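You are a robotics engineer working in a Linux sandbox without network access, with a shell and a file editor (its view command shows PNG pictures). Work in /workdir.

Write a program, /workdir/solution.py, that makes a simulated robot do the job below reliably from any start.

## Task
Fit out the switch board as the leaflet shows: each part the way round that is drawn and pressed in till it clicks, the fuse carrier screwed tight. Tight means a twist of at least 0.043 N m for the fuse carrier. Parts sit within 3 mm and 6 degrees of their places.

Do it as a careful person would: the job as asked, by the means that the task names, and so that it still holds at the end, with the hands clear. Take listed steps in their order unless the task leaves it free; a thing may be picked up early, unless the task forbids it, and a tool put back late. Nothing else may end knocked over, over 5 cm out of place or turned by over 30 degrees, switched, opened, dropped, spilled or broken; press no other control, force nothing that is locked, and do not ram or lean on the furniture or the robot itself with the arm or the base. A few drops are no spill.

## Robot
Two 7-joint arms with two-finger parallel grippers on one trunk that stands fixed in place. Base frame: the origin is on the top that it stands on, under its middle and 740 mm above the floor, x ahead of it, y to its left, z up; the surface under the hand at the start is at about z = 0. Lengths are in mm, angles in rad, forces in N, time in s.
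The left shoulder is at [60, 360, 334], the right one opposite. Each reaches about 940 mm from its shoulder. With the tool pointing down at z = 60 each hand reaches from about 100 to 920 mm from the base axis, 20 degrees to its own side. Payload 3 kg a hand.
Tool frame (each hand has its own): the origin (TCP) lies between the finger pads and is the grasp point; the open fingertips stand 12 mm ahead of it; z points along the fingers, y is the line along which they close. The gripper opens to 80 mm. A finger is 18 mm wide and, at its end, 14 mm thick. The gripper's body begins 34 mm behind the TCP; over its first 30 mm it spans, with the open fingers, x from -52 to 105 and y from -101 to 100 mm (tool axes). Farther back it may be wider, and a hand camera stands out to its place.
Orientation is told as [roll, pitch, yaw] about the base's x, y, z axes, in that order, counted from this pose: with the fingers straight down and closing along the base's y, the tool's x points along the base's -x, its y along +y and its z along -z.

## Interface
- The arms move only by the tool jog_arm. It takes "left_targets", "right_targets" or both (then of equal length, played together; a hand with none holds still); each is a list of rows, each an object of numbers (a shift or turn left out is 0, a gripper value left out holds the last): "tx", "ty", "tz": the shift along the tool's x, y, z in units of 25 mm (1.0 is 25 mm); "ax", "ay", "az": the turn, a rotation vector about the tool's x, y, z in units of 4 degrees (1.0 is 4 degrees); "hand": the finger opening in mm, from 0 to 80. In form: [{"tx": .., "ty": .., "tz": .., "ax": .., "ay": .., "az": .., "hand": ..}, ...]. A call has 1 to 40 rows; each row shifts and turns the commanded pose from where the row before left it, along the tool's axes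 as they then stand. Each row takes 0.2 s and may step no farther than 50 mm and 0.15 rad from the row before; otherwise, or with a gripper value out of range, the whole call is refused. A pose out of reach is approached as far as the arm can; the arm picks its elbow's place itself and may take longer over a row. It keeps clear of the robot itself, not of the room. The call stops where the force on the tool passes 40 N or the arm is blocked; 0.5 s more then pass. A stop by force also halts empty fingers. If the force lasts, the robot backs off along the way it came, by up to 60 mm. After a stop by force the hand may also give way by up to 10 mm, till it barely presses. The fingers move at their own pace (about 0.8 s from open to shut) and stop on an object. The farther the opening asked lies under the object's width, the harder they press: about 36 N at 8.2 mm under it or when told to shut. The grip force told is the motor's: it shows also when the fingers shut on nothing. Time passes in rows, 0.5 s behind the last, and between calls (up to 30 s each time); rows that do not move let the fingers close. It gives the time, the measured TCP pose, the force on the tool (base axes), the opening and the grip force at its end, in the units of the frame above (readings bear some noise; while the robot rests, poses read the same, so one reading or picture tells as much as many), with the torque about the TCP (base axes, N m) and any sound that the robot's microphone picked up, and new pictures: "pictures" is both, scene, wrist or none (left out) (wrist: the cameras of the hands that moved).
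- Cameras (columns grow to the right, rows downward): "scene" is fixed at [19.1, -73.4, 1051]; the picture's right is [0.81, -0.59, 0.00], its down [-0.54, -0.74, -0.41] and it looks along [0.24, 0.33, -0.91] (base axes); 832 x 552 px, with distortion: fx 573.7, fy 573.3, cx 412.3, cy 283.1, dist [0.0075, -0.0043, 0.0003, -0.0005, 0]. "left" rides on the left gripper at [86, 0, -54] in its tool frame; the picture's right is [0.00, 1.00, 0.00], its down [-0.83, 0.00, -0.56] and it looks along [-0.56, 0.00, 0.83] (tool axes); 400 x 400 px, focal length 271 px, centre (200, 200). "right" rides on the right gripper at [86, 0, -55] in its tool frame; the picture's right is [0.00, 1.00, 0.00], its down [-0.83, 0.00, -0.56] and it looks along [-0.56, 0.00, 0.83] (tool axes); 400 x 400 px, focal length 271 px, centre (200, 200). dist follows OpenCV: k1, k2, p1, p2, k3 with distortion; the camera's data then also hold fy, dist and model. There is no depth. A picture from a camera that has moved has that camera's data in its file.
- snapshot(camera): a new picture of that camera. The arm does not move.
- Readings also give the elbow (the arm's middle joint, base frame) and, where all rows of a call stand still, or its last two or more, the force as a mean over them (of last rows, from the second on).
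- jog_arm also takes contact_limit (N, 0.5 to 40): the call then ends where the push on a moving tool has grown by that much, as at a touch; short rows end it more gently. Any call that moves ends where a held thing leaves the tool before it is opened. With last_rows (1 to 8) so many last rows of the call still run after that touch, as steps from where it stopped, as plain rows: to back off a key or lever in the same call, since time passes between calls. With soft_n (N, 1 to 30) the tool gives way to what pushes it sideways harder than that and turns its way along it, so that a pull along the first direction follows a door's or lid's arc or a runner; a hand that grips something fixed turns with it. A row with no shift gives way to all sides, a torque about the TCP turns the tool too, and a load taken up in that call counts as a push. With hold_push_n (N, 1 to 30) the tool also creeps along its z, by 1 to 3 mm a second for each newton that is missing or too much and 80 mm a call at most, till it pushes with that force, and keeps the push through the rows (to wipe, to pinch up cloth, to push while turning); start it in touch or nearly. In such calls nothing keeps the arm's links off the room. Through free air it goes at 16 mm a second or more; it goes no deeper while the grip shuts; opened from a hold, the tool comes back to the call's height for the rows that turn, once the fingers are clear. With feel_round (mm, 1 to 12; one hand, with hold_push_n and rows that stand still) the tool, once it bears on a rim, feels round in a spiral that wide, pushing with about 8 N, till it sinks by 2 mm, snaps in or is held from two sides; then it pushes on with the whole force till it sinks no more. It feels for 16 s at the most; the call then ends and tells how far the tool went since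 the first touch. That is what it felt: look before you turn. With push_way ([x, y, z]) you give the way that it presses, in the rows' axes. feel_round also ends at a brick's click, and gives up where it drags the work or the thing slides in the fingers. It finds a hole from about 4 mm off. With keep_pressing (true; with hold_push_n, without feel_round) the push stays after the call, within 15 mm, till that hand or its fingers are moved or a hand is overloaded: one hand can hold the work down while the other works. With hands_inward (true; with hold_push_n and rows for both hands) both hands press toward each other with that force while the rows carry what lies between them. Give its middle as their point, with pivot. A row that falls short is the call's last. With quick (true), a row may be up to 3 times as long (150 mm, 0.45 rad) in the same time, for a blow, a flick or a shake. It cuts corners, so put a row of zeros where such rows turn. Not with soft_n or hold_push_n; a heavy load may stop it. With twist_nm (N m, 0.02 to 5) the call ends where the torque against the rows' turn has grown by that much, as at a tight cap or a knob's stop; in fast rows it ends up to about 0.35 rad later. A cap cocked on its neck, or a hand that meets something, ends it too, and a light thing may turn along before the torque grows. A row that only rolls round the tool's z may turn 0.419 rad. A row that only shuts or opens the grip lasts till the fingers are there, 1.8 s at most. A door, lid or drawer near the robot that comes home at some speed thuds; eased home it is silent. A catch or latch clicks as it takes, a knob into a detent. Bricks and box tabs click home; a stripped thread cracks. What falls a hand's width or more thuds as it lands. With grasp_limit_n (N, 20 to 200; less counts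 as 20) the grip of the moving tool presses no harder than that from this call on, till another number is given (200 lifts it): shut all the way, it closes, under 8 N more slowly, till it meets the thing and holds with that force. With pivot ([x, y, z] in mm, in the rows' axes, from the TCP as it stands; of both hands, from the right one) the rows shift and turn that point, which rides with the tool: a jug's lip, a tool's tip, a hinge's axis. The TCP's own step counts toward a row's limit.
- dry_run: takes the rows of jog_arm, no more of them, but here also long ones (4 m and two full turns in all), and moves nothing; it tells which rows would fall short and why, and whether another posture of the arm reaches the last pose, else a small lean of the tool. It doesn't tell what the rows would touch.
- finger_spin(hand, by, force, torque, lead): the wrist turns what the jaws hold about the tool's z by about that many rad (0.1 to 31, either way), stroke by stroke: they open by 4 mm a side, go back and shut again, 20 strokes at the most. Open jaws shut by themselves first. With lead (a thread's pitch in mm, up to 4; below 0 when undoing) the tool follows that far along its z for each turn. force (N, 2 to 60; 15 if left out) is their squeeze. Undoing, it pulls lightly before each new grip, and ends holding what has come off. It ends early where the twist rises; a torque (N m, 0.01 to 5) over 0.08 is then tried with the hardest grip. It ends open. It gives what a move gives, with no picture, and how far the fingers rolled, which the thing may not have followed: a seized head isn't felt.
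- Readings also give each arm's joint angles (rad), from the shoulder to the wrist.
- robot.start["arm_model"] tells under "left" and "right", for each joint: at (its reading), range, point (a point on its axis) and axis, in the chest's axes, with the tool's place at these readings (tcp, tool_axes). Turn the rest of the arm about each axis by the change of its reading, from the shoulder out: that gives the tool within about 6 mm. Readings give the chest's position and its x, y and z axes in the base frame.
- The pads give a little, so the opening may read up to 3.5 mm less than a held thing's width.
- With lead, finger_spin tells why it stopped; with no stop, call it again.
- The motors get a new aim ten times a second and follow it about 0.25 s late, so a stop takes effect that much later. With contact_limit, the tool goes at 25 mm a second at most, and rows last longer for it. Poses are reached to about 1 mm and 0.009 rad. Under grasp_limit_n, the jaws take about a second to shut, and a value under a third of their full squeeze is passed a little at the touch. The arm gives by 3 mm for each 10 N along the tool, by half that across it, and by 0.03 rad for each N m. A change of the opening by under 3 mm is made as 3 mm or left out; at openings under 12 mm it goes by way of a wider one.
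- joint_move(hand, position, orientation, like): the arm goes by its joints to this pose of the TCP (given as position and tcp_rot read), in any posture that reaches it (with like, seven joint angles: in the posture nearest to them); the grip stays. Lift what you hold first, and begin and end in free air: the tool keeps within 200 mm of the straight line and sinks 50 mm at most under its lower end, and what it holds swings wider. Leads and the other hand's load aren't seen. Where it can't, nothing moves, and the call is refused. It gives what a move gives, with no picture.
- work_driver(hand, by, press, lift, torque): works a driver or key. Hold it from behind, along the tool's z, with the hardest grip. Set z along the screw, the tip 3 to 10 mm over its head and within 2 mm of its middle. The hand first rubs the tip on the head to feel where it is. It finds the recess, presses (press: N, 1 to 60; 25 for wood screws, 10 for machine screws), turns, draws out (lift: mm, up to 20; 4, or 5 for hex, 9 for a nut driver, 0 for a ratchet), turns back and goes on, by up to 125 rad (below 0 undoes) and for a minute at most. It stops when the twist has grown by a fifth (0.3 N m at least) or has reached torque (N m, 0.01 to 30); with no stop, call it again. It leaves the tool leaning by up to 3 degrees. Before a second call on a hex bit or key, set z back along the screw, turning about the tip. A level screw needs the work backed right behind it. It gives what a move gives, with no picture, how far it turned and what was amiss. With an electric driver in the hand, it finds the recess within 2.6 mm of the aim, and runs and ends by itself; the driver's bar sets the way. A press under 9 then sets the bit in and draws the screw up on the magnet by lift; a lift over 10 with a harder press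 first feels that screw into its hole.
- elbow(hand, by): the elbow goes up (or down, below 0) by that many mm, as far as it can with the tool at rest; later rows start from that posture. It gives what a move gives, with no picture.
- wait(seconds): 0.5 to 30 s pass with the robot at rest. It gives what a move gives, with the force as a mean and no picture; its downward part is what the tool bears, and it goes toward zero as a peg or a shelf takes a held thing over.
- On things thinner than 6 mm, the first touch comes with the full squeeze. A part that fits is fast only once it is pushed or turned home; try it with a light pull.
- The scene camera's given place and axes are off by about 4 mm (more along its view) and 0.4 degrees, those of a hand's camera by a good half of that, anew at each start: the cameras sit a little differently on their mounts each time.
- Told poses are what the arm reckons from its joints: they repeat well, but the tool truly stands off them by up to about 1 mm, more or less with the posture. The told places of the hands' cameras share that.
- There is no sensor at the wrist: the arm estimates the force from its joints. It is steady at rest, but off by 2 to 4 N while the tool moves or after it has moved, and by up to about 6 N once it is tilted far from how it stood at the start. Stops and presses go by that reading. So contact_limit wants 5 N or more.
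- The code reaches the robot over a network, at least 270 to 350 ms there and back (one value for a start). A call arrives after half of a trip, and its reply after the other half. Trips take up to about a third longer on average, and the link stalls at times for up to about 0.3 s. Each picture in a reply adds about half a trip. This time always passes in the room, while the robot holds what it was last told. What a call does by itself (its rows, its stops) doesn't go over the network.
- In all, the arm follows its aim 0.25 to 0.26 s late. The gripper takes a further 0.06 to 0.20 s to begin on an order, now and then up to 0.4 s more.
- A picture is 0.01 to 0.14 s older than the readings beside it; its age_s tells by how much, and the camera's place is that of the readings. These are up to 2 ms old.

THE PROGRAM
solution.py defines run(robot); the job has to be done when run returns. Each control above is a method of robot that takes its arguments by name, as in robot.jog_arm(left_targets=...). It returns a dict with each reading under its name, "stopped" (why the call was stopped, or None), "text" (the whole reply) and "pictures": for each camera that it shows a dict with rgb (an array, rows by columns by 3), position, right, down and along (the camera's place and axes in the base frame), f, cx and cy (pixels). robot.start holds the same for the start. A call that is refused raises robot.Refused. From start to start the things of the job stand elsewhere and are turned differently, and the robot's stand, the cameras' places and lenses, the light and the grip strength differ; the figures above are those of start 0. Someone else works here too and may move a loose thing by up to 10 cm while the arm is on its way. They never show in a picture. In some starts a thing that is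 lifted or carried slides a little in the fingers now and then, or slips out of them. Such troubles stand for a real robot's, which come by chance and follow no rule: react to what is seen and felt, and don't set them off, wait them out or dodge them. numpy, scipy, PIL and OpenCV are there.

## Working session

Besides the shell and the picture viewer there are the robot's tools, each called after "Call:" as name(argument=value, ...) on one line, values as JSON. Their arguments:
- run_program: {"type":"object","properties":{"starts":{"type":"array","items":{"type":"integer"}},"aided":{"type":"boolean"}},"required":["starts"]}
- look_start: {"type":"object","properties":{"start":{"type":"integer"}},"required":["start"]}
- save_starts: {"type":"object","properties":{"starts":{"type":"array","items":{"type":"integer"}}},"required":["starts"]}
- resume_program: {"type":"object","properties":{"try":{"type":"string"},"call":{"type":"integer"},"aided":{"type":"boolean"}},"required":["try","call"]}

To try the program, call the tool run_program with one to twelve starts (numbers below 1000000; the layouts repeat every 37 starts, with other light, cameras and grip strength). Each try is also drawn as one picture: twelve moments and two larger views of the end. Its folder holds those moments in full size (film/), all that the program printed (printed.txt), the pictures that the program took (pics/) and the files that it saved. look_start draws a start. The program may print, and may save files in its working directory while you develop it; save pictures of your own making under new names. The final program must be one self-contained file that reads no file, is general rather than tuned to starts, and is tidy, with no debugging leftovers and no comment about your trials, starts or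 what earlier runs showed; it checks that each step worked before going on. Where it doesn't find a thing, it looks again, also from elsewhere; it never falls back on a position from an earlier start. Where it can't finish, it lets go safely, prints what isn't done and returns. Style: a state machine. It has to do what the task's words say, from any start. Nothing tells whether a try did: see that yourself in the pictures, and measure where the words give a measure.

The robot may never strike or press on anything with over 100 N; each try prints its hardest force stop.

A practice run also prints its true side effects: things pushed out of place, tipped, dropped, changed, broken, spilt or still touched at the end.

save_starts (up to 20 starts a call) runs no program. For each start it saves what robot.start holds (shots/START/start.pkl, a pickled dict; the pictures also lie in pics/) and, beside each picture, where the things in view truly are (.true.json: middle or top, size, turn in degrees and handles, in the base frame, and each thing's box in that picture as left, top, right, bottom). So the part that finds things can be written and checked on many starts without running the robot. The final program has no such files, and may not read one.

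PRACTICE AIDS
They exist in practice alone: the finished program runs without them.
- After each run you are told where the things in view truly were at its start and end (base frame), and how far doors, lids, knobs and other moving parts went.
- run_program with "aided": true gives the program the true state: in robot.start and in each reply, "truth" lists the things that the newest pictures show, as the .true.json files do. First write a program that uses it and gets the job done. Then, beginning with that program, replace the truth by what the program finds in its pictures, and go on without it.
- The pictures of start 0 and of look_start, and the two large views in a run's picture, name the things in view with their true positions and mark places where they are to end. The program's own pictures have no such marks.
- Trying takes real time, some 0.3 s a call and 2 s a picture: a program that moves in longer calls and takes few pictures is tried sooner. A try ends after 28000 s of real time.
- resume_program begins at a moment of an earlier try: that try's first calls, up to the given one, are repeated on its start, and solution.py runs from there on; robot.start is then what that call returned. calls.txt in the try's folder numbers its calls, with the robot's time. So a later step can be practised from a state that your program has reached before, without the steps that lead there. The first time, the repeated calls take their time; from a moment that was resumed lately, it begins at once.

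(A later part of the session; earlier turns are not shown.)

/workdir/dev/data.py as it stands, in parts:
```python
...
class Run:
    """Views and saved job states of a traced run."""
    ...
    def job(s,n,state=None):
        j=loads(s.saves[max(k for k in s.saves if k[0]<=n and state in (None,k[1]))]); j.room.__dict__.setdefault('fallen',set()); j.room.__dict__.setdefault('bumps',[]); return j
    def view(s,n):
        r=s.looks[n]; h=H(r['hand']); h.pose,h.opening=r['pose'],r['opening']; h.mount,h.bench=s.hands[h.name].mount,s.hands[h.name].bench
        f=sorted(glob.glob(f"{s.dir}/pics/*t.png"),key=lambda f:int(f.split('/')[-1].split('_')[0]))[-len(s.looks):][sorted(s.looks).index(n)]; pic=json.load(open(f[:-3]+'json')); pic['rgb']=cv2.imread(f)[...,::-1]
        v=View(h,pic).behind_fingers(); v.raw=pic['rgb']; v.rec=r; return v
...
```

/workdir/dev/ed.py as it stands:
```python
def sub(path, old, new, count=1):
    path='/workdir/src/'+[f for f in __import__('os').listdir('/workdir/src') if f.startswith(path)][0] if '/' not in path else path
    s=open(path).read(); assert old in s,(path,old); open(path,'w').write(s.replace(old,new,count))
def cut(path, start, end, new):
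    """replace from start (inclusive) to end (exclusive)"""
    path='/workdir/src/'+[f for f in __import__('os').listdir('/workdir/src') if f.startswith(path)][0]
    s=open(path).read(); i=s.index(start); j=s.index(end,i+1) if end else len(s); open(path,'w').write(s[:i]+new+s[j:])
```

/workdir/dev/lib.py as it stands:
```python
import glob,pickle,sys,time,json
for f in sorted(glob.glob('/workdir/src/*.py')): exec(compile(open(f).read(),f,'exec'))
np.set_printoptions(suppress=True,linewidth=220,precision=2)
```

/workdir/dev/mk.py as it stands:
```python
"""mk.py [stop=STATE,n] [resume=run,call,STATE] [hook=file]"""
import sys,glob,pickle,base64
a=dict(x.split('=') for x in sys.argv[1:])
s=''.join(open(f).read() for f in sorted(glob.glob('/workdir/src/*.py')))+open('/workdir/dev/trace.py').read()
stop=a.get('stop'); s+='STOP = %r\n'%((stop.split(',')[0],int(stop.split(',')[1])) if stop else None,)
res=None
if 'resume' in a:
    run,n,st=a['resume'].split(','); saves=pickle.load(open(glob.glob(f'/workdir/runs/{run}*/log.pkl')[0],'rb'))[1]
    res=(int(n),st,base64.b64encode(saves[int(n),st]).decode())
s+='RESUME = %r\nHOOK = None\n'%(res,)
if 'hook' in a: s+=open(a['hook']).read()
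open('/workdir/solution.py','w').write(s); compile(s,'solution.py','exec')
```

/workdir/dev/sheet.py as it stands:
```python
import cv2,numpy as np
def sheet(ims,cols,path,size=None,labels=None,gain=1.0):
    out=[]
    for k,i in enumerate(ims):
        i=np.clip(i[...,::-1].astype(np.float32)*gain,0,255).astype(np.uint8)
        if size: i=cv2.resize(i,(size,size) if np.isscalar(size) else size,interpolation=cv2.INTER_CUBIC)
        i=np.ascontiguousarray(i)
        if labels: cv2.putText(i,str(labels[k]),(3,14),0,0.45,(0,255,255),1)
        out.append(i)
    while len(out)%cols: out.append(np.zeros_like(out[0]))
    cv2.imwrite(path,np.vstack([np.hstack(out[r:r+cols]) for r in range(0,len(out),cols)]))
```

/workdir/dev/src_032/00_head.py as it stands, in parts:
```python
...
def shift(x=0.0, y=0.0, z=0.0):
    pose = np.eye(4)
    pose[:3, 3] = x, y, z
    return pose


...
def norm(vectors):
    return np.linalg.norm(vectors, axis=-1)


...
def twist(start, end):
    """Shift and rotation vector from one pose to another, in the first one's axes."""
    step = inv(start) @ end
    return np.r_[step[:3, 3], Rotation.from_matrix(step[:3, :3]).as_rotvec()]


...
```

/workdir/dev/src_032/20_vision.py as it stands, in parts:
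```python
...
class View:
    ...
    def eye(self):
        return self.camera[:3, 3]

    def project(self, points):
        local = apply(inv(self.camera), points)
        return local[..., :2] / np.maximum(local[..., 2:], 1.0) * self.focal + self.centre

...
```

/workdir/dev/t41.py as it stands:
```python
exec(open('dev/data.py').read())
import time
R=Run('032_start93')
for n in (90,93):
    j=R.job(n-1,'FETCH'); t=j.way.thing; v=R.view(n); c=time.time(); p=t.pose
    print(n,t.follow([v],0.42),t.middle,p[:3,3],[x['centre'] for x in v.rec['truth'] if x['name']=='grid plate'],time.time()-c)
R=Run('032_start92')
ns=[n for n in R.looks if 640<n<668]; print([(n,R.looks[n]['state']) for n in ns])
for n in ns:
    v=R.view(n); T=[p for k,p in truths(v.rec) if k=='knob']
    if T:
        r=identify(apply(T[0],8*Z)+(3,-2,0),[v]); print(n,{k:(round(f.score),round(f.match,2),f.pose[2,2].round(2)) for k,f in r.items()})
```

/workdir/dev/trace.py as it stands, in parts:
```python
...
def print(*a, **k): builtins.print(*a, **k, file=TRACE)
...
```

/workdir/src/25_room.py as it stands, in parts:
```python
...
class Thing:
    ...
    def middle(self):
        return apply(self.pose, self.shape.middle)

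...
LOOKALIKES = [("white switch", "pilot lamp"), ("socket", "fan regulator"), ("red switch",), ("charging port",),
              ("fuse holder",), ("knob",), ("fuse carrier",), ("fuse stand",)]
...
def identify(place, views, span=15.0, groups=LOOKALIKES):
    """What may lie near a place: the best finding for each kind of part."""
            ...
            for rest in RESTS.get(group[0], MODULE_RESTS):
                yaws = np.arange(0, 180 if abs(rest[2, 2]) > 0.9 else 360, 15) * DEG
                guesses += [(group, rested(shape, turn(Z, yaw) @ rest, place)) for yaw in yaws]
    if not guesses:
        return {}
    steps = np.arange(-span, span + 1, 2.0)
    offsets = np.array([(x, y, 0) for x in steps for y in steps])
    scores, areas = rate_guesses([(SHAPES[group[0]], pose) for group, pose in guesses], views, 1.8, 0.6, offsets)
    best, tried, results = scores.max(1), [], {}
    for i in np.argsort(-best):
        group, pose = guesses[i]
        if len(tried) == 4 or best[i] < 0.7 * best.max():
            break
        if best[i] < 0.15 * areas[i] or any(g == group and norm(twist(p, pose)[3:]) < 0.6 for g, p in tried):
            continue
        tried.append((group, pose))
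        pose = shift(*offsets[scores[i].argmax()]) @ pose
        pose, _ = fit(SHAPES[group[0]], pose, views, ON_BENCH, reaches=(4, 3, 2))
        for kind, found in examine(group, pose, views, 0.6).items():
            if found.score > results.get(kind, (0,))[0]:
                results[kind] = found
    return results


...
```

View /tmp/a.png

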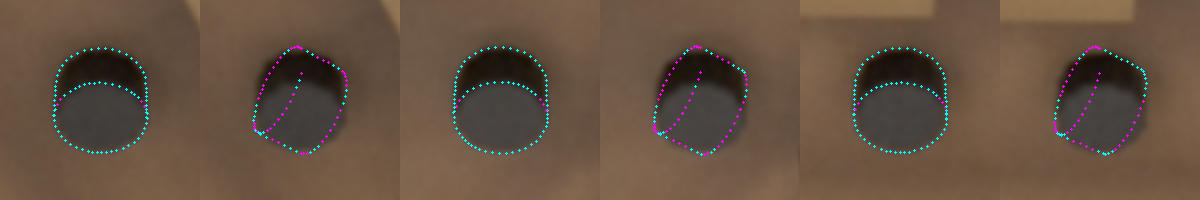

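```bash
cd /workdir && cat dev/surv.py; timeout 280 python3 dev/surv.py 032 2>&1 | cut -c1-200 | tail -12; cat > /tmp/e.py <<'E'
exec(open('dev/ed.py').read())
cut('25','    best, tried, results = scores.max(1), [], {}','        pose = shift(*offsets[scores[i].argmax()]) @ pose','''    best, results = scores.max(1) * (scores.max(1) > np.maximum(0.7 * scores.max(), 0.15 * areas)), {}
    for _ in range(4):
        i = best.argmax()
        if best[i] <= 0:
            break
        group, pose = guesses[i]
        for k, (kinds, other) in enumerate(guesses):
            if kinds == group and np.allclose(other[2], pose[2]):
                best[k] *= 0.9 * (other[:3, :3].T @ pose[:3, :3] - np.eye(3) < -0.17).any()
''')
E
python3 /tmp/e.py; sed -n '/^def identify(/,/^def identify_askew/p' src/25_room.py
```

```text
"""offline survey test: surv.py run-prefixes [-v]"""
exec(open('dev/data.py').read())
import time
def survey_of(R):
    ns=[n for n in sorted(R.looks)]; first=[]
    for n in ns:
        if R.looks[n]['state']!='SURVEY': break
        first.append(n)
    return [R.view(n) for n in first]
def fresh(vs):
    room=Room([(60,360,334),(60,-360,334)],(0,0,1100))
    room.find_big_parts(vs,[]); room.chart_furniture(vs); room.clutter=room.find_small_parts(vs,[]); return room
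def test(name):
    R=Run(name); vs=survey_of(R); t0=time.time(); room=fresh(vs); T={}
    for v in vs:
        for t in v.rec['truth'] or []: T[t['name'],tuple(t['centre'])]=t
    out=[]; left=list(SMALL_PARTS)+BIG_PARTS[:2]
    for t in room.things:
        left.remove(t.kind); d,tr=min(((norm(np.array(x['centre'])-t.middle),x) for x in T.values() if NM.get(x['name'],x['name']) in SHAPES),key=lambda a:a[0]); n,P=true_pose(tr)
        ang=np.arccos(np.clip(P[:3,2]@t.pose[:3,2],-1,1))/DEG
        if d>25: out.append('GHOST? %s %s'%(t.kind,t.middle[:2].round()))
        elif n!=t.kind: out.append('%s IS %s'%(t.kind,n))
        elif d>4.5 or ang>12: out.append('%s off %.0f %.0f'%(t.kind,d,ang))
    feet=[(l.pose@shift(-l.half[0],0,l.half[2]))[:2,3] for l in room.leaflets[1:]]
    se=[min((f-(np.array(x['centre'][:2])-(96,0)) for f in feet),key=norm).round().tolist() for x in T.values() if x['name'] in('leaflet','key chart')]
    caps=[x['centre'] for x in T.values() if x['name']=='key cap' and x['centre'][1]>-420]
    miss=sum(min(o.distance(np.array(c)) for o in room.clutter)>3 for c in caps)
    print(name,'%.0fs'%(time.time()-t0),'sheets',len(feet),se,'caps missed %d/%d'%(miss,len(caps)),'clutter',len(room.clutter),out,'MISSING %s'%left if left else '')
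    return room,vs
if __name__=='__main__':
    for a in sys.argv[1:]:
        for d in sorted(glob.glob(f'runs/{a}*')): test(d.split('/')[-1])
032_start50 8s sheets 2 [[4.0, -4.0], [4.0, 0.0]] caps missed 0/4 clutter 14 [] 
032_start52 8s sheets 2 [[1.0, 2.0], [3.0, 1.0]] caps missed 0/5 clutter 16 [] 
032_start53 12s sheets 2 [[4.0, 2.0], [6.0, 5.0]] caps missed 0/7 clutter 19 [] 
032_start92 19s sheets 2 [[4.0, -2.0], [5.0, 10.0]] caps missed 0/8 clutter 21 ['knob off 7 90'] 
032_start93 18s sheets 2 [[1.0, -2.0], [3.0, 3.0]] caps missed 0/6 clutter 22 [] 
032_start96 9s sheets 2 [[2.0, 0.0]] caps missed 0/4 clutter 17 [] 
def identify(place, views, span=15.0, groups=LOOKALIKES):
    """What may lie near a place: the best finding for each kind of part."""
    steps = np.arange(-span - 16, span + 17, 2.0)
    patch = np.stack(np.broadcast_arrays(place[0] + steps, place[1] + steps[:, None], 12.0), -1)
    seen = [view.tints_at(patch) for view in views]
    area = {paint: 4 * max(((likeness(tint, paint) > np.maximum(likeness(tint, "table"), 0.3)) & clear).sum()
                           for tint, clear in seen) for paint in PAINTS}
    guesses = []
    for group in groups:
        shape = SHAPES[group[0]]
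        if all(area[paint] > least for paint, least in shape.telltales.items()):
            for rest in RESTS.get(group[0], MODULE_RESTS):
                yaws = np.arange(0, 180 if abs(rest[2, 2]) > 0.9 else 360, 15) * DEG
                guesses += [(group, rested(shape, turn(Z, yaw) @ rest, place)) for yaw in yaws]
    if not guesses:
        return {}
    steps = np.arange(-span, span + 1, 2.0)
    offsets = np.array([(x, y, 0) for x in steps for y in steps])
    scores, areas = rate_guesses([(SHAPES[group[0]], pose) for group, pose in guesses], views, 1.8, 0.6, offsets)
    best, results = scores.max(1) * (scores.max(1) > np.maximum(0.7 * scores.max(), 0.15 * areas)), {}
    for _ in range(4):
        i = best.argmax()
        if best[i] <= 0:
            break
        group, pose = guesses[i]
        for k, (kinds, other) in enumerate(guesses):
            if kinds == group and np.allclose(other[2], pose[2]):
                best[k] *= 0.9 * (other[:3, :3].T @ pose[:3, :3] - np.eye(3) < -0.17).any()
        pose = shift(*offsets[scores[i].argmax()]) @ pose
        pose, _ = fit(SHAPES[group[0]], pose, views, ON_BENCH, reaches=(4, 3, 2))
        for kind, found in examine(group, pose, views, 0.6).items():
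            if found.score > results.get(kind, (0,))[0]:
                results[kind] = found
    return results


def identify_askew(kind, place, views):
```

```bash
cd /workdir && cat > /tmp/e.py <<'E'
exec(open('dev/ed.py').read())
sub('25','''0.9 * (other[:3, :3].T @ pose[:3, :3] - np.eye(3) < -0.17).any()''','''0.9 if norm(twist(other, pose)[3:]) > 0.6 else 0''')
sub('25','def identify(place, views, span=15.0, groups=LOOKALIKES):','def identify(place, views, span=15.0):')
sub('25','    for group in groups:','    for group in LOOKALIKES:')
E
python3 /tmp/e.py; timeout 500 python3 dev/surv.py 031 032 2>&1 | cut -c1-200 | tail -12; python3 dev/t41.py | tail -5; cat dev/drops.py
```

```text
031_start58 11s sheets 2 [[2.0, 4.0], [4.0, 1.0]] caps missed 0/3 clutter 12 [] MISSING ['fuse carrier']
031_start60 10s sheets 2 [[4.0, 7.0]] caps missed 0/4 clutter 8 [] 
032_start50 10s sheets 2 [[4.0, -4.0], [4.0, 0.0]] caps missed 0/4 clutter 14 [] 
032_start52 11s sheets 2 [[1.0, 2.0], [3.0, 1.0]] caps missed 0/5 clutter 16 [] 
032_start53 13s sheets 2 [[4.0, 2.0], [6.0, 5.0]] caps missed 0/7 clutter 19 [] 
032_start92 19s sheets 2 [[4.0, -2.0], [5.0, 10.0]] caps missed 0/8 clutter 21 [] 
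032_start93 20s sheets 2 [[1.0, -2.0], [3.0, 3.0]] caps missed 0/6 clutter 22 [] 
032_start96 11s sheets 2 [[2.0, 0.0]] caps missed 0/4 clutter 17 [] 
658 {'knob': (1104, np.float64(0.87), np.float64(1.0))}
660 {'knob': (536, np.float64(0.63), np.float64(1.0))}
663 {'knob': (1065, np.float64(0.84), np.float64(1.0))}
665 {'knob': (1049, np.float64(0.84), np.float64(1.0))}
667 {'knob': (970, np.float64(0.81), np.float64(1.0))}
"""drops.py RUNS : replays the look-around after every slip and compares with the truth"""
exec(open('dev/data.py').read())
import re
def cases(name):
    R=Run(name); keys=sorted(R.saves,key=lambda k:k[0]); 
    for l in open(R.dir+'/trace.txt').read().split('\n#'):
        pass
    txt=open(R.dir+'/trace.txt').read()
    for m in re.finditer(r'the ([a-z ]+) slipped out of the fingers\n(?:.*\n){0,3}?#(\d+) \d+s LOOK_AROUND',txt):
        kind,n=m[1],int(m[2])
        if kind not in SMALL_PARTS: continue
        end=min(k[0] for k in keys if k[0]>n)
        yield R,kind,n,[R.view(k) for k in sorted(R.looks) if n<k<=end]
def truth_of(R,kind,n,job,views):
    T=[p for v in views for k,p in truths(v.rec) if k==kind]
    known=[t.middle for t in job.room.things if t.kind==kind]+[apply(job.room.base.pose@s.seats[0],SHAPES[kind].middle) for s in STEPS[:job.room.done] if s.kind==kind]
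    for p in T:
        m=apply(p,SHAPES[kind].middle)
        if all(norm(m-k)>6 for k in known): return p,m
    return None,None
if __name__=='__main__':
  ims=[];lab=[]
  for name in sys.argv[1:]:
    name,*only=name.split(':')
    for R,kind,n,views in cases(name):
        if only and str(n) not in only: continue
        job=R.job(n,'LOOK_AROUND'); room=job.room
        room.things=[t for t in room.things if not t.askew]
        room.missing=lambda held,room=room,kind=kind,old=list(room.things): ([] if any(t.kind==kind and t not in old for t in room.things) else [kind])+[t.kind for t in old if t not in room.things]
        p,m=truth_of(R,kind,n,job,views); before=list(room.things); t0=time.time()
        room.find_big_parts(views,[],job.place*(1,1,0)); room.find_small_parts(views,[],job.place*(1,1,0))
        new=[t for t in room.things if t not in before]; gone=[t.kind for t in before if t not in room.things]
        print(name[-2:],n,kind,'true',None if m is None else m.round(),'|',[(t.kind,t.middle.round().tolist(),t.askew,round(t.pose[2,2],2)) for t in new],'err %.1f'%min([norm(t.middle-m) for t in new if m is not None],default=999),'gone',gone,'%.0fs'%(time.time()-t0),flush=True)
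        if new:
            for h in job.hands: h.snags=[]
            w=job.planner.rescue() or job.planner.next_way(new); print('      way %.1f'%w.cost,w and (w.thing.kind,w.purpose.name,w.width,(w.thing.pose@inv(w.grip))[:3,2].round(1)),flush=True)
        if m is not None:
            t=next((t for t in new if norm(t.middle-m)<30),None)
            v=sorted(views,key=lambda v:norm(v.project(m)-200))[0]
            ims.append(overlay(SHAPES[kind],p if t is None else t.pose,v,200,pad=30,backdrop=None)); lab.append(f"{name[-2:]} {n}"+' LOST'*(t is None))
  sheet(ims,6,'/tmp/a.png',labels=lab)
```

```bash
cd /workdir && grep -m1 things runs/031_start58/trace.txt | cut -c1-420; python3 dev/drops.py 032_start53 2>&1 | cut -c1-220
```

```text
   things back box 381,200; grid plate 402,426; socket 277,-127; fan regulator 243,61; fuse stand 263,385; white switch 263,-20; pilot lamp 206,-120; red switch 195,-44; fuse holder 110,-128; charging port 245,255; white switch 457,-17; white switch 364,12; white switch 477,-254; knob 159,152 clutter 12
53 227 white switch true [460. 234.  67.] | [('white switch', [461.0, 234.0, 66.0], True, np.float64(0.88))] err 0.9 gone [] 11s
      way 17.4 ('white switch', 'SET_DOWN', np.float64(24.0), array([-0. , -0.1, -1. ]))
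53 471 white switch true [463. 242.  66.] | [('white switch', [525.0, 172.0, 18.0], False, np.float64(1.0))] err 105.2 gone [] 3s
      way 7.3 ('white switch', 'SET_DOWN', np.float64(52.0), array([ 0.1,  0.3, -1. ]))
```

```bash
cd /workdir && cat > /tmp/t.py <<'E'
exec(open('dev/data.py').read())
R=Run('032_start53')
ns=[n for n in sorted(R.looks) if 471<n<490][:3]
for n in ns: print(n,[(t['name'],t['centre'],t['tilt']) for t in R.looks[n]['truth'] if norm(np.array(t['centre'][:2])-(525,172))<70])
j=R.job(471,'LOOK_AROUND'); print([(t.kind,t.middle.round().tolist(),t.askew) for t in j.room.things], j.room.done)
ims=[]
for n in ns:
    v=R.view(n); im=np.uint8(255*(np.clip(v.image,0,255)/255)**.7).copy(); cv2.circle(im,tuple(int(a) for a in v.project(np.array([525,172,18.]))),20,(255,0,255),1); ims.append(im)
cv2.imwrite('/tmp/a.png',np.hstack(ims)[...,::-1])
E
python3 /tmp/t.py
```

```text
474 [('white switch', [510.0, 240.0, 55.0], 0), ('white switch', [524.0, 171.0, 18.0], 0)]
476 [('white switch', [510.0, 240.0, 55.0], 0), ('white switch', [524.0, 171.0, 18.0], 0)]
478 [('white switch', [510.0, 240.0, 55.0], 0), ('white switch', [524.0, 171.0, 18.0], 0)]
[('fan regulator', [435.0, 144.0, 21.0], False), ('socket', [334.0, 110.0, 16.0], False), ('fuse stand', [263.0, 586.0, 12.0], False), ('charging port', [166.0, 155.0, 11.0], False), ('pilot lamp', [150.0, 87.0, 11.0], False), ('red switch', [261.0, 75.0, 11.0], False), ('knob', [234.0, 469.0, 7.0], False), ('fuse carrier', [231.0, 645.0, 8.0], False), ('fuse holder', [429.0, -80.0, 11.0], np.False_), ('board', [452.0, 278.0, 36.0], False), ('white switch', [463.0, 242.0, 66.0], True)] 3
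```

View /tmp/a.png

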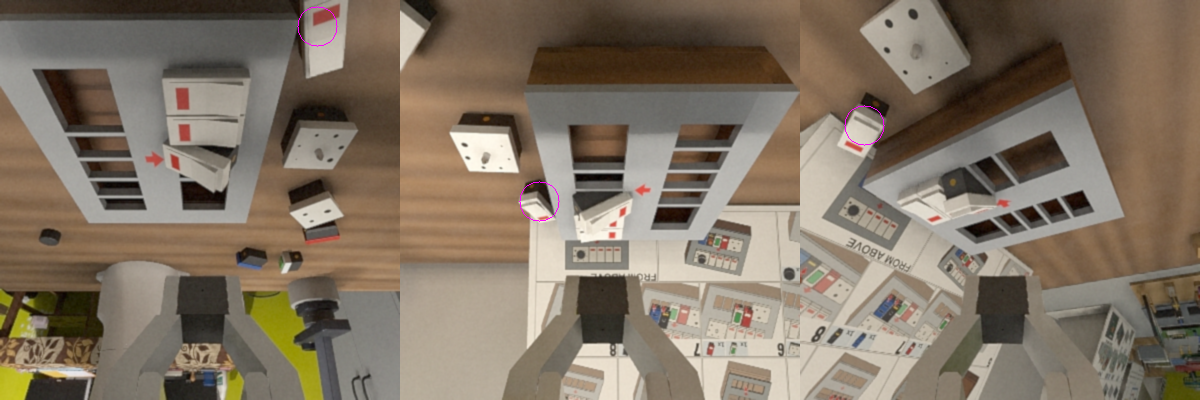

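```bash
cd /workdir && python3 dev/mk.py && rm -rf dev/src_033 && cp -r src dev/src_033 && df -h /workdir | tail -1
```

```text
/dev/vda        252G  2.2G   79G   3% /
```

Call:
run_program(starts=[53,93,74,76,79,82], aided=true)

```text
start 53: the program ran to its end; ended at 1701 s after 733 calls; force stops 0; side effects: none; picture: runs/033_start53/film.png
truly, at the start (base frame, mm): wooden back box middle [378.0, 323.0, 25.0], turned -92.0 degrees; grid plate middle [450.0, 547.0, 8.0], turned -88.0 degrees; white switch middle [201.0, 235.0, 11.0], turned -111.0 degrees; white switch middle [345.0, 24.0, 11.0], turned 6.0 degrees; white switch middle [229.0, 317.0, 11.0], turned 7.0 degrees; white switch middle [61.0, 100.0, 11.0], turned -84.0 degrees; fan regulator middle [434.0, 143.0, 22.0], turned -93.0 degrees; socket module middle [333.0, 109.0, 16.0], turned -140.0 degrees; red switch middle [260.0, 74.0, 11.0], turned 21.0 degrees; pilot lamp middle [149.0, 87.0, 11.0], turned -85.0 degrees; fuse holder middle [505.0, 256.0, 11.0], turned 101.0 degrees; charging port middle [166.0, 155.0, 11.0], turned -26.0 degrees; fuse carrier middle [230.0, 646.0, 8.0], turned -8.0 degrees; fuse stand middle [263.0, 585.0, 12.0], turned -90.0 degrees; leaflet middle [648.0, 362.0, 133.0], turned -90.0 degrees; drive middle [382.0, 795.0, 58.0], turned -180.0 degrees
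truly, at the end (base frame, mm): wooden back box middle [446.0, 296.0, 25.0], turned -92.0 degrees; grid plate middle [446.0, 296.0, 50.0], turned -92.0 degrees; white switch middle [483.0, 307.0, 55.0], turned -91.0 degrees; white switch middle [484.0, 330.0, 55.0], turned -91.0 degrees; white switch middle [485.0, 354.0, 55.0], turned -91.0 degrees; white switch middle [483.0, 283.0, 55.0], turned -91.0 degrees; fan regulator middle [270.0, 219.0, 22.0], turned 57.0 degrees; socket module middle [333.0, 109.0, 16.0], turned -140.0 degrees; red switch middle [260.0, 74.0, 11.0], turned 21.0 degrees; pilot lamp middle [149.0, 87.0, 11.0], turned -85.0 degrees; fuse holder middle [430.0, 19.0, 11.0], turned 131.0 degrees; charging port middle [166.0, 155.0, 11.0], turned -26.0 degrees; fuse carrier middle [230.0, 646.0, 8.0], turned -8.0 degrees; regulator knob middle [234.0, 470.0, 8.0], turned -168.0 degrees; fuse stand middle [263.0, 585.0, 12.0], turned -90.0 degrees; key chart middle [587.0, -310.0, 133.0], turned -90.0 degrees
END #733 1701s fitted 5 cpu 233

start 93: the program ran to its end; ended at 1757 s after 715 calls; force stops 0; side effects: none; picture: runs/033_start93/film.png
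truly, at the start (base frame, mm): wooden back box middle [358.0, 430.0, 25.0], turned -90.0 degrees; grid plate middle [422.0, 646.0, 8.0], turned -87.0 degrees; white switch middle [487.0, 482.0, 11.0], turned 30.0 degrees; white switch middle [213.0, 530.0, 11.0], turned 91.0 degrees; white switch middle [433.0, 141.0, 11.0], turned 162.0 degrees; white switch middle [529.0, 106.0, 11.0], turned 167.0 degrees; fan regulator middle [360.0, 254.0, 22.0], turned 97.0 degrees; socket module middle [288.0, 265.0, 16.0], turned -166.0 degrees; red switch middle [158.0, 255.0, 11.0], turned -14.0 degrees; pilot lamp middle [368.0, 113.0, 11.0], turned 158.0 degrees; fuse holder middle [179.0, 418.0, 11.0], turned -161.0 degrees; charging port middle [196.0, 69.0, 11.0], turned -21.0 degrees; fuse carrier middle [99.0, 690.0, 8.0], turned -20.0 degrees; regulator knob middle [306.0, 754.0, 8.0], turned -1.0 degrees; key chart middle [587.0, -210.0, 133.0], turned -90.0 degrees; fuse stand middle [263.0, 685.0, 12.0], turned -90.0 degrees
truly, at the end (base frame, mm): wooden back box middle [418.0, 686.0, 25.0], turned -45.0 degrees; grid plate middle [418.0, 686.0, 50.0], turned 135.0 degrees; white switch middle [384.0, 668.0, 54.0], turned 135.0 degrees; white switch middle [400.0, 651.0, 54.0], turned 135.0 degrees; white switch middle [417.0, 635.0, 54.0], turned 136.0 degrees; white switch middle [434.0, 618.0, 54.0], turned 136.0 degrees; fan regulator middle [480.0, 160.0, 22.0], turned 67.0 degrees; socket module middle [288.0, 265.0, 16.0], turned -166.0 degrees; red switch middle [158.0, 255.0, 11.0], turned -14.0 degrees; pilot lamp middle [368.0, 113.0, 11.0], turned 158.0 degrees; fuse holder middle [179.0, 418.0, 11.0], turned -161.0 degrees; charging port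 middle [196.0, 69.0, 11.0], turned -21.0 degrees; fuse carrier middle [99.0, 690.0, 8.0], turned -20.0 degrees; regulator knob middle [306.0, 754.0, 8.0], turned -1.0 degrees; fuse stand middle [263.0, 685.0, 12.0], turned -90.0 degrees
END #712 1757s fitted 5 cpu 268

start 74: the program ran to its end; ended at 1756 s after 786 calls; force stops 0; side effects: none; picture: runs/033_start74/film.png
truly, at the start (base frame, mm): wooden back box middle [312.0, 211.0, 25.0], turned -82.0 degrees; grid plate middle [419.0, 453.0, 8.0], turned -75.0 degrees; white switch middle [458.0, -56.0, 11.0], turned 30.0 degrees; white switch middle [205.0, 26.0, 11.0], turned 102.0 degrees; white switch middle [185.0, -92.0, 11.0], turned 137.0 degrees; white switch middle [552.0, -16.0, 11.0], turned 38.0 degrees; fan regulator middle [459.0, 170.0, 22.0], turned -100.0 degrees; socket module middle [377.0, 5.0, 16.0], turned -74.0 degrees; red switch middle [108.0, -40.0, 11.0], turned -10.0 degrees; pilot lamp middle [94.0, 231.0, 11.0], turned -98.0 degrees; fuse holder middle [303.0, -102.0, 11.0], turned -95.0 degrees; charging port middle [482.0, 294.0, 11.0], turned 47.0 degrees; fuse carrier middle [234.0, 427.0, 8.0], turned -14.0 degrees; drive middle [382.0, 695.0, 58.0], turned -180.0 degrees; fuse stand middle [263.0, 485.0, 12.0], turned -90.0 degrees; leaflet middle [647.0, 287.0, 133.0], turned -88.0 degrees
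truly, at the end (base frame, mm): wooden back box middle [311.0, 118.0, 25.0], turned -45.0 degrees; grid plate middle [311.0, 118.0, 50.0], turned 135.0 degrees; white switch middle [293.0, 83.0, 55.0], turned 135.0 degrees; white switch middle [277.0, 100.0, 54.0], turned 135.0 degrees; white switch middle [327.0, 50.0, 55.0], turned 135.0 degrees; white switch middle [310.0, 67.0, 54.0], turned 136.0 degrees; fan regulator middle [252.0, 125.0, 58.0], turned 135.0 degrees; socket module middle [371.0, 111.0, 52.0], turned 135.0 degrees; red switch middle [346.0, 136.0, 55.0], turned 136.0 degrees; pilot lamp middle [329.0, 152.0, 54.0], turned 135.0 degrees; fuse holder middle [312.0, 169.0, 53.0], turned 135.0 degrees; charging port middle [296.0, 186.0, 53.0], turned 135.0 degrees; fuse carrier middle [312.0, 169.0, 67.0], turned -141.0 degrees; regulator knob middle [252.0, 125.0, 77.0], turned -154.0 degrees; drive middle [382.0, 695.0, 58.0], turned -180.0 degrees; wireless adaptor middle [276.0, 695.0, 28.0], turned -90.0 degrees
END #783 1756s fitted 13 cpu 382

start 76: the program ran to its end; ended at 1284 s after 643 calls; force stops 0; side effects: none; picture: runs/033_start76/film.png
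truly, at the start (base frame, mm): wooden back box middle [364.0, 129.0, 25.0], turned -90.0 degrees; grid plate middle [428.0, 340.0, 8.0], turned -98.0 degrees; white switch middle [175.0, 232.0, 11.0], turned 170.0 degrees; white switch middle [103.0, -126.0, 11.0], turned 27.0 degrees; white switch middle [371.0, -167.0, 11.0], turned 59.0 degrees; white switch middle [77.0, 59.0, 11.0], turned -2.0 degrees; fan regulator middle [491.0, 65.0, 22.0], turned 79.0 degrees; socket module middle [421.0, -59.0, 16.0], turned -10.0 degrees; red switch middle [269.0, -15.0, 11.0], turned 164.0 degrees; pilot lamp middle [499.0, -189.0, 11.0], turned -110.0 degrees; fuse holder middle [283.0, -147.0, 11.0], turned 170.0 degrees; charging port middle [209.0, -136.0, 11.0], turned -36.0 degrees; fuse carrier middle [255.0, 285.0, 8.0], turned 5.0 degrees; regulator knob middle [175.0, 107.0, 8.0], turned -74.0 degrees; leaflet middle [642.0, 198.0, 133.0], turned -88.0 degrees; key cap middle [356.0, -295.0, 7.0], turned -113.0 degrees
truly, at the end (base frame, mm): wooden back box middle [364.0, 131.0, 25.0], turned -90.0 degrees; grid plate middle [364.0, 131.0, 50.0], turned -90.0 degrees; white switch middle [401.0, 143.0, 55.0], turned -90.0 degrees; white switch middle [401.0, 166.0, 54.0], turned -90.0 degrees; white switch middle [401.0, 190.0, 55.0], turned -90.0 degrees; white switch middle [401.0, 119.0, 55.0], turned -90.0 degrees; fan regulator middle [401.0, 84.0, 58.0], turned -90.0 degrees; socket module middle [327.0, 178.0, 52.0], turned -90.0 degrees; red switch middle [327.0, 143.0, 55.0], turned -90.0 degrees; pilot lamp middle [327.0, 119.0, 54.0], turned -90.0 degrees; fuse holder middle [327.0, 96.0, 53.0], turned -90.0 degrees; charging port middle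 [327.0, 72.0, 53.0], turned -90.0 degrees; fuse carrier middle [327.0, 96.0, 66.0], turned -124.0 degrees; regulator knob middle [401.0, 84.0, 77.0], turned -97.0 degrees; network card middle [328.0, 694.0, 36.0], turned -180.0 degrees; drive middle [382.0, 595.0, 58.0], turned -180.0 degrees
END #641 1284s fitted 13 cpu 72

start 79: the program ran to its end; ended at 1464 s after 703 calls; force stops 0; side effects: none; picture: runs/033_start79/film.png
truly, at the start (base frame, mm): wooden back box middle [357.0, 441.0, 25.0], turned -87.0 degrees; grid plate middle [403.0, 686.0, 8.0], turned -72.0 degrees; white switch middle [152.0, 77.0, 11.0], turned 128.0 degrees; white switch middle [458.0, 255.0, 11.0], turned -94.0 degrees; white switch middle [203.0, 209.0, 11.0], turned -50.0 degrees; white switch middle [299.0, 109.0, 11.0], turned -15.0 degrees; fan regulator middle [422.0, 152.0, 22.0], turned 76.0 degrees; socket module middle [571.0, 83.0, 16.0], turned 173.0 degrees; red switch middle [199.0, 297.0, 11.0], turned -93.0 degrees; pilot lamp middle [324.0, 299.0, 11.0], turned -27.0 degrees; fuse holder middle [490.0, 163.0, 11.0], turned -173.0 degrees; charging port middle [206.0, 363.0, 11.0], turned 68.0 degrees; regulator knob middle [204.0, 463.0, 8.0], turned 143.0 degrees; fuse stand middle [263.0, 685.0, 12.0], turned -90.0 degrees; leaflet middle [638.0, 448.0, 133.0], turned -94.0 degrees; key cap middle [356.0, 5.0, 7.0], turned -113.0 degrees
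truly, at the end (base frame, mm): wooden back box middle [439.0, 299.0, 25.0], turned -89.0 degrees; grid plate middle [439.0, 299.0, 50.0], turned -89.0 degrees; white switch middle [476.0, 288.0, 55.0], turned -89.0 degrees; white switch middle [476.0, 358.0, 55.0], turned -89.0 degrees; white switch middle [476.0, 311.0, 54.0], turned -90.0 degrees; white switch middle [476.0, 335.0, 54.0], turned -89.0 degrees; fan regulator middle [477.0, 253.0, 58.0], turned -90.0 degrees; socket module middle [402.0, 346.0, 52.0], turned -89.0 degrees; red switch middle [402.0, 311.0, 55.0], turned -89.0 degrees; pilot lamp middle [402.0, 287.0, 54.0], turned -90.0 degrees; fuse holder middle [402.0, 264.0, 53.0], turned -89.0 degrees; charging port middle [403.0, 240.0, 53.0], turned -90.0 degrees; fuse carrier middle [402.0, 264.0, 67.0], turned -107.0 degrees; regulator knob middle [477.0, 253.0, 77.0], turned 15.0 degrees; fuse stand middle [263.0, 685.0, 12.0], turned -90.0 degrees
END #701 1464s fitted 13 cpu 127

start 82: the program ran to its end; ended at 1300 s after 681 calls; force stops 0; side effects: none; picture: runs/033_start82/film.png
truly, at the start (base frame, mm): wooden back box middle [358.0, 112.0, 25.0], turned -80.0 degrees; grid plate middle [435.0, 378.0, 8.0], turned 94.0 degrees; white switch middle [299.0, -167.0, 11.0], turned 3.0 degrees; white switch middle [174.0, -104.0, 11.0], turned 76.0 degrees; white switch middle [568.0, -213.0, 11.0], turned 167.0 degrees; white switch middle [376.0, -187.0, 11.0], turned 180.0 degrees; fan regulator middle [414.0, -114.0, 22.0], turned -25.0 degrees; socket module middle [494.0, 156.0, 16.0], turned 94.0 degrees; red switch middle [129.0, -34.0, 11.0], turned 118.0 degrees; pilot lamp middle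 [72.0, -123.0, 11.0], turned -98.0 degrees; fuse holder middle [284.0, -41.0, 11.0], turned -179.0 degrees; charging port middle [187.0, 47.0, 11.0], turned -92.0 degrees; fuse carrier middle [240.0, 283.0, 8.0], turned 91.0 degrees; regulator knob middle [200.0, 229.0, 8.0], turned -102.0 degrees; leaflet middle [642.0, 108.0, 133.0], turned -93.0 degrees; key cap middle [356.0, -295.0, 7.0], turned -113.0 degrees
truly, at the end (base frame, mm): wooden back box middle [358.0, 111.0, 25.0], turned -80.0 degrees; grid plate middle [358.0, 111.0, 50.0], turned 100.0 degrees; white switch middle [328.0, 70.0, 55.0], turned 100.0 degrees; white switch middle [332.0, 47.0, 54.0], turned 100.0 degrees; white switch middle [320.0, 117.0, 55.0], turned 100.0 degrees; white switch middle [324.0, 94.0, 55.0], turned 100.0 degrees; fan regulator middle [314.0, 151.0, 58.0], turned 100.0 degrees; socket module middle [403.0, 72.0, 52.0], turned 100.0 degrees; red switch middle [397.0, 106.0, 54.0], turned 100.0 degrees; pilot lamp middle [393.0, 130.0, 54.0], turned 100.0 degrees; fuse holder middle [389.0, 153.0, 53.0], turned 100.0 degrees; charging port middle [385.0, 176.0, 52.0], turned 100.0 degrees; fuse carrier middle [388.0, 153.0, 67.0], turned -145.0 degrees; regulator knob middle [314.0, 151.0, 77.0], turned -107.0 degrees; network card middle [329.0, 694.0, 36.0], turned 180.0 degrees; drive middle [382.0, 595.0, 58.0], turned -180.0 degrees
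END #679 1300s fitted 13 cpu 67
```

```bash
cd /workdir; grep -n "fan regulator" runs/033_start53/trace.txt | grep -v things | head -8 | cut -c1-200; python3 dev/show.py 033_start53 | cut -c1-200 | tail -75
```

```text
164:   way 0.2 fan regulator [435. 144.  22.] right INSERT tilt 0 w 46.0 cpu 0.1
165:#336 727s FETCH fan regulator
166:   #341 follow fan regulator True [ 0.82 -0.76  0.46  0.82] [-0.2  -0.54 -0.07] 0.0 [('fan regulator', [-0.9, -0.7, 0.1], -93.0, 0)]
167:   #343 follow fan regulator True [ 0.7  -0.72  0.55  0.7 ] [ 0.38  0.19 -0.09] 0.0 [('fan regulator', [-1.2, -0.9, 0.2], -93.0, 0)]
168:#346 748s INSERT fan regulator
171:#350 753s SET_DOWN fan regulator
174:   way 0.0 fan regulator [479. 121.  22.] right INSERT tilt 0 w 46.0 cpu 0.1
175:#357 767s FETCH fan regulator
== 033_start53
  Ri Su Fe Se Fe Se Fe
#68  #68 jog_arm stopped in row 5 (right hand): the held thing left the tool; the commanded pose is now the {} F [-0.3, 0.7, 1.0] w 0.0
#68 FETCH: the back box slipped out of the fingers
  Re Lo Fe
#77  #77 follow back box False [0.03] [0. 0. 0.] 0.0 []
#77 FETCH: the back box is not where it was
  Re Lo
#83  #83 follow back box False [0.04] [0. 0. 0.] 0.0 []
  Fe In Ve:plat Fe Ha In
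#129  #129 POSTURE [ 1.41 0.01 -1.39 2.66 0.01 0.47 -1.58] [-0.042, 0.002, 0.058, 2.662, -0.01, 0.469, -1.574]
  Ve:swit Fe Ha In Ve:swit Fe Se Fe
#216  #216 jog_arm stopped in row 4 (right hand): the held thing left the tool; the commanded pose is now the {} F [-1.4, 1.1, 0.2] w 0.0
#216 FETCH: the white switch slipped out of the fingers
  Re Lo Fe Ha In Ve:swit Fe
#273  #273 jog_arm stopped in row 4 (right hand): the held thing left the tool; the commanded pose is now the {} F [-3.1, 2.5, 0.1] w 0.0
#273 FETCH: the white switch slipped out of the fingers
  Re Lo Fe Se Fe Ha In Ve:swit Fe In Se Fe In Se Fe In Se Fe In Se Fe
#413 CHOOSE: no fan regulator is in sight
  Re Su
#414 CHOOSE: no fan regulator is in sight
  Re Su Fe
#468  #468 follow fan regulator False [ 0.23 -0.51 0.27 0.29] [0. 0. 0.] 0.0 []
#468 FETCH: the fan regulator is not where it was
  Re Lo
#476  #476 follow fan regulator False [0.11 0.04 0.11 0.11] [0. 0. 0.] 0.0 []
#476 CHOOSE: no fan regulator is in sight
  Re Su Fe
#502  #502 follow fan regulator False [ 0.21 -0.49 0.2 0.23] [0. 0. 0.] 0.0 []
#502 FETCH: the fan regulator is not where it was
  Re Su Fe
#529  #529 follow fan regulator False [ 0.25 -0.51 0.2 0.23] [0. 0. 0.] 0.0 []
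#529 FETCH: the fan regulator is not where it was
  Re Lo
#536  #536 follow fan regulator False [0.15 0.09 0.13 0.13] [0. 0. 0.] 0.0 []
#536 CHOOSE: no fan regulator is in sight
  Re Su
#536 CHOOSE: no fan regulator is in sight
  Re Su
#559 CHOOSE: no fan regulator is in sight
  Re Su
#583 CHOOSE: no fan regulator is in sight
  Re Su
#609 CHOOSE: no fan regulator is in sight
  Re Su
#635 CHOOSE: no fan regulator is in sight
  Re Su
#659 CHOOSE: no fan regulator is in sight
  Re Su
#683 CHOOSE: no fan regulator is in sight
  Re Su
#707 CHOOSE: no fan regulator is in sight
  Re Fi
#731 Not done: the fan regulator is not fitted.
#731 Not done: the socket is not fitted.
#731 Not done: the red switch is not fitted.
#731 Not done: the pilot lamp is not fitted.
#731 Not done: the fuse holder is not fitted.
#731 Not done: the charging port is not fitted.
#731 Not done: the fuse carrier is not fitted.
#731 Not done: the knob is not fitted.
#731 END #733 1701s fitted 5 cpu 233
```

```bash
cd /workdir && python3 dev/show.py 033_start93 | cut -c1-200 | tail -70
```

```text
== 033_start93
  Ri Su Fe Se Fe Se Fe Se Fe In
#102  felt [-0.06 0.32 4.93 0. 0. -0.02]
#102 INSERT: the grid plate did not enter its seat
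  Re Lo In Ve:plat Fe Se Fe Ha In Ve:swit Fe Ha In Ve:swit Fe Se Fe Ha In Ve:swit Fe Se Fe Ha In Ve:swit Fe Se Fe
#367 CHOOSE: no fan regulator is in sight
  Re Su
#394  #394 follow fuse stand False [0.66 0.05 0.66] [0. 0. 0.] 0.0 []
#394 CHOOSE: no fan regulator is in sight
  Re Su
#418  #418 follow fuse stand False [0.65 0.03 0.65] [0. 0. 0.] 0.0 []
#418 CHOOSE: no fan regulator is in sight
  Re Su
#442  #442 follow fuse stand False [0.58 0.04 0.58] [0. 0. 0.] 0.0 []
#442 CHOOSE: no fan regulator is in sight
  Re Su
#466  #466 follow fuse stand False [0.79 0.14 0.77] [0. 0. 0.] 0.0 []
#466 CHOOSE: no fan regulator is in sight
  Re Su
#490  #490 follow fuse stand False [0.64 0.07 0.64] [0. 0. 0.] 0.0 []
#490 CHOOSE: no fan regulator is in sight
  Re Su
#514  #514 follow fuse stand False [0.62 0.26 0.62] [0. 0. 0.] 0.0 []
#514 CHOOSE: no fan regulator is in sight
  Re Su
#514 CHOOSE: no fan regulator is in sight
  Re Su
#540 CHOOSE: no fan regulator is in sight
  Re Su
#566 CHOOSE: no fan regulator is in sight
  Re Su
#590 CHOOSE: no fan regulator is in sight
  Re Su
#614 CHOOSE: no fan regulator is in sight
  Re Su
#638 CHOOSE: no fan regulator is in sight
  Re Su
#662 CHOOSE: no fan regulator is in sight
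  Re Su
#686 CHOOSE: no fan regulator is in sight
  Re Fi
#711 Not done: the fan regulator is not fitted.
#711 Not done: the socket is not fitted.
#711 Not done: the red switch is not fitted.
#711 Not done: the pilot lamp is not fitted.
#711 Not done: the fuse holder is not fitted.
#711 Not done: the charging port is not fitted.
#711 Not done: the fuse carrier is not fitted.
#711 Not done: the knob is not fitted.
#711 END #712 1757s fitted 5 cpu 268
```

```bash
cd /workdir && python3 dev/show.py 033_start53 336 470 -v | cut -c1-250 | head -70
```

```text
== 033_start53
 #336 follow board True [0.83] [ 0.46 0.06 -0.15] 0.1 
 seen 0.6336633663366337 [ 0.24 0.21 0.5 -0. -0. 0. ] True
 way 0.2 fan regulator [435. 144. 22.] right INSERT tilt 0 w 46.0 cpu 0.1
#336 727s FETCH fan regulator
 #341 follow fan regulator True [ 0.82 -0.76 0.46 0.82] [-0.2 -0.54 -0.07] 0.0 
 #343 follow fan regulator True [ 0.7 -0.72 0.55 0.7 ] [ 0.38 0.19 -0.09] 0.0 
#346 748s INSERT fan regulator
 #349 grip [ 0.64 -0.42] [ 0.14 -0.6 0.05] [-0.42 0.07 -0.13]
 #349 follow board True [0.81] [-0.16 0.47 0.95] 0.3 
#350 753s SET_DOWN fan regulator
 #353 grip [ 0.54 0.6 -0.42] [-0.46 0.55 0.55] [-0.13 -0.16 0.2 ]
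 #355 jog_arm stopped in row 5 (right hand): the force on the tool changed by as much as was asked; the {} F [-0.7, 0.8, 1.7] w 45.1
 way 0.0 fan regulator [479. 121. 22.] right INSERT tilt 0 w 46.0 cpu 0.1
#357 767s FETCH fan regulator
 #360 follow fan regulator True [ 0.81 -0.86 0.59 0.81] [ 0.16 -0.59 0.12] 0.5 
 #362 follow fan regulator True [ 0.75 -0.56 0.75 0.52] [ 0.24 -0.24 0. ] 0.0 
#365 780s INSERT fan regulator
 #367 grip [ 0.63 -0.4 ] [-0.27 -0.46 0.17] [-0.33 -0. -0.08]
 #367 follow board True [0.8] [-0.09 -0.19 -0.27] 0.0 
#368 783s SET_DOWN fan regulator
 #371 grip [ 0.55 0.56 -0.47] [-0.1 0.11 0.59] [ 0.06 0.07 -0.02]
 way 0.0 fan regulator [480. 120. 22.] right INSERT tilt 0 w 46.0 cpu 0.1
#375 798s FETCH fan regulator
 #378 follow fan regulator True [ 0.8 -0.87 0.58 0.8 ] [0.13 0.33 0.1 ] 0.1 
 #380 follow fan regulator True [ 0.63 -0.57 0.48 0.63] [-0.27 -0.58 0.03] 0.1 
#383 810s INSERT fan regulator
 #385 grip [ 0.62 -0.4 ] [-0.09 -0.44 0.18] [-0.17 -0. -0.18]
 #385 follow board True [0.84] [0.06 0.2 0.09] 0.1 
#386 814s SET_DOWN fan regulator
 #388 grip [ 0.58 -0.38] [-0.09 0.07 0.78] [ 0.04 -0.2 -0. ]
 #390 jog_arm stopped in row 5 (right hand): the force on the tool changed by as much as was asked; the {} F [-0.1, -0.3, -0.2] w 45.1
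 way 0.0 fan regulator [489. 110. 22.] right INSERT tilt 0 w 46.0 cpu 0.1
#392 826s FETCH fan regulator
 #395 follow fan regulator True [ 0.84 -0.82 0.62 0.84] [ 0.03 -0.09 0.23] 0.1 
 #397 follow fan regulator True [ 0.73 -0.57 0.6 0.73] [ 0.07 -0.04 0.01] 0.1 
#400 839s INSERT fan regulator
 #402 grip [ 0.63 -0.42] [ 0.75 -0.56 0.46] [ 0.01 0.01 179.93]
 #402 follow board True [0.79] [-0.35 -0.2 -0.03] 0.0 
#403 842s SET_DOWN fan regulator
 #406 grip [ 0.55 0.55 -0.34] [-0.61 0.2 0.17] [-0.06 -0.19 0.14]
 #408 jog_arm stopped in row 4 (right hand): the force on the tool changed by as much as was asked; the {} F [-0.3, 1.2, 1.9] w 45.1
 way 0.5 fan regulator [334. 110. 22.] right INSERT tilt 0 w 46.0 cpu 0.1
#410 859s FETCH fan regulator
 #413 follow fan regulator True [ 0.55 -0.86 0.69 0.54] [-0.13 -0.31 -0.19] 0.3 
CHOOSE: no fan regulator is in sight
#414 867s RECOVER fan regulator
#414 867s SURVEY fan regulator
 things socket! 333,109; charging port 165,154; fuse stand 263,584; pilot lamp 149,86; red switch 260,74; knob 234,469; fuse carrier 231,645; fuse holder 430,20; board 446,296; socket! 270,2
CHOOSE: no fan regulator is in sight
#438 920s RECOVER fan regulator
#438 920s SURVEY fan regulator
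 things socket! 333,109; charging port 166,155; fuse stand 263,585; pilot lamp 149,86; red switch 260,74; knob 234,469; fuse carrier 230,645; fuse holder 429,20; board 446,296; socket! 270,2
 way 7.1 fan regulator [ 32. 724. 23.] left SET_DOWN tilt 0 w 48.0 cpu 1.2
#462 991s FETCH fan regulator
 #468 follow fan regulator False [ 0.23 -0.51 0.27 0.29] [0. 0. 0.] 0.0 []
FETCH: the fan regulator is not where it was
#468 1015s RECOVER fan regulator
#468 1015s LOOK_AROUND fan regulator
```

```bash
cd /workdir && python3 dev/show.py 033_start93 345 396 -v | cut -c1-330 | head -40
```

```text
== 033_start93
#345 781s VERIFY white switch
 #346 follow board True [0.71] [-0.33 -0.87 0.31] 0.1 
 seen 0.572139303482587 [ 0.18 0.16 0.32 0. -0. -0. ] True
 way 1.3 fan regulator [360. 254. 21.] right SET_DOWN tilt 0 w 48.0 cpu 1.3
#346 781s FETCH fan regulator
 #350 follow fan regulator True [ 0.85 -0.76 0.55 0.84] [-0.44 -0.04 0.35] 0.2 
 #352 follow fan regulator True [ 0.66 -0.43 0.5 0.66] [ 0.18 0.27 -0.3 ] 0.1 
#355 800s SET_DOWN fan regulator
 #357 grip [ 0.56 -0.42] [-0.22 0.45 0.25] [ 0.09 -0.16 -0.02]
 #359 jog_arm stopped in row 5 (right hand): the force on the tool changed by as much as was asked; the {} F [0.7, 2.1, -2.0] w 46.3
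 way 3.0 fan regulator [288. 264. 21.] left INSERT tilt 0 w 46.0 cpu 0.1
#361 812s FETCH fan regulator
 #367 follow fan regulator True [ 0.58 -0.88 0.73 0.58] [0.82 0.65 0.4 ] 0.1 
CHOOSE: no fan regulator is in sight
#368 828s RECOVER fan regulator
#368 828s SURVEY fan regulator
 #394 follow fuse stand False [0.66 0.05 0.66] [0. 0. 0.] 0.0 []
 things socket! 287,264; fuse holder 179,416; pilot lamp 367,112; fuse stand 262,684; red switch 158,253; charging port 196,68; knob 306,754; fuse carrier 82,682; board 418,685; socket! 480,
CHOOSE: no fan regulator is in sight
#394 884s RECOVER fan regulator
#394 884s SURVEY fan regulator
```

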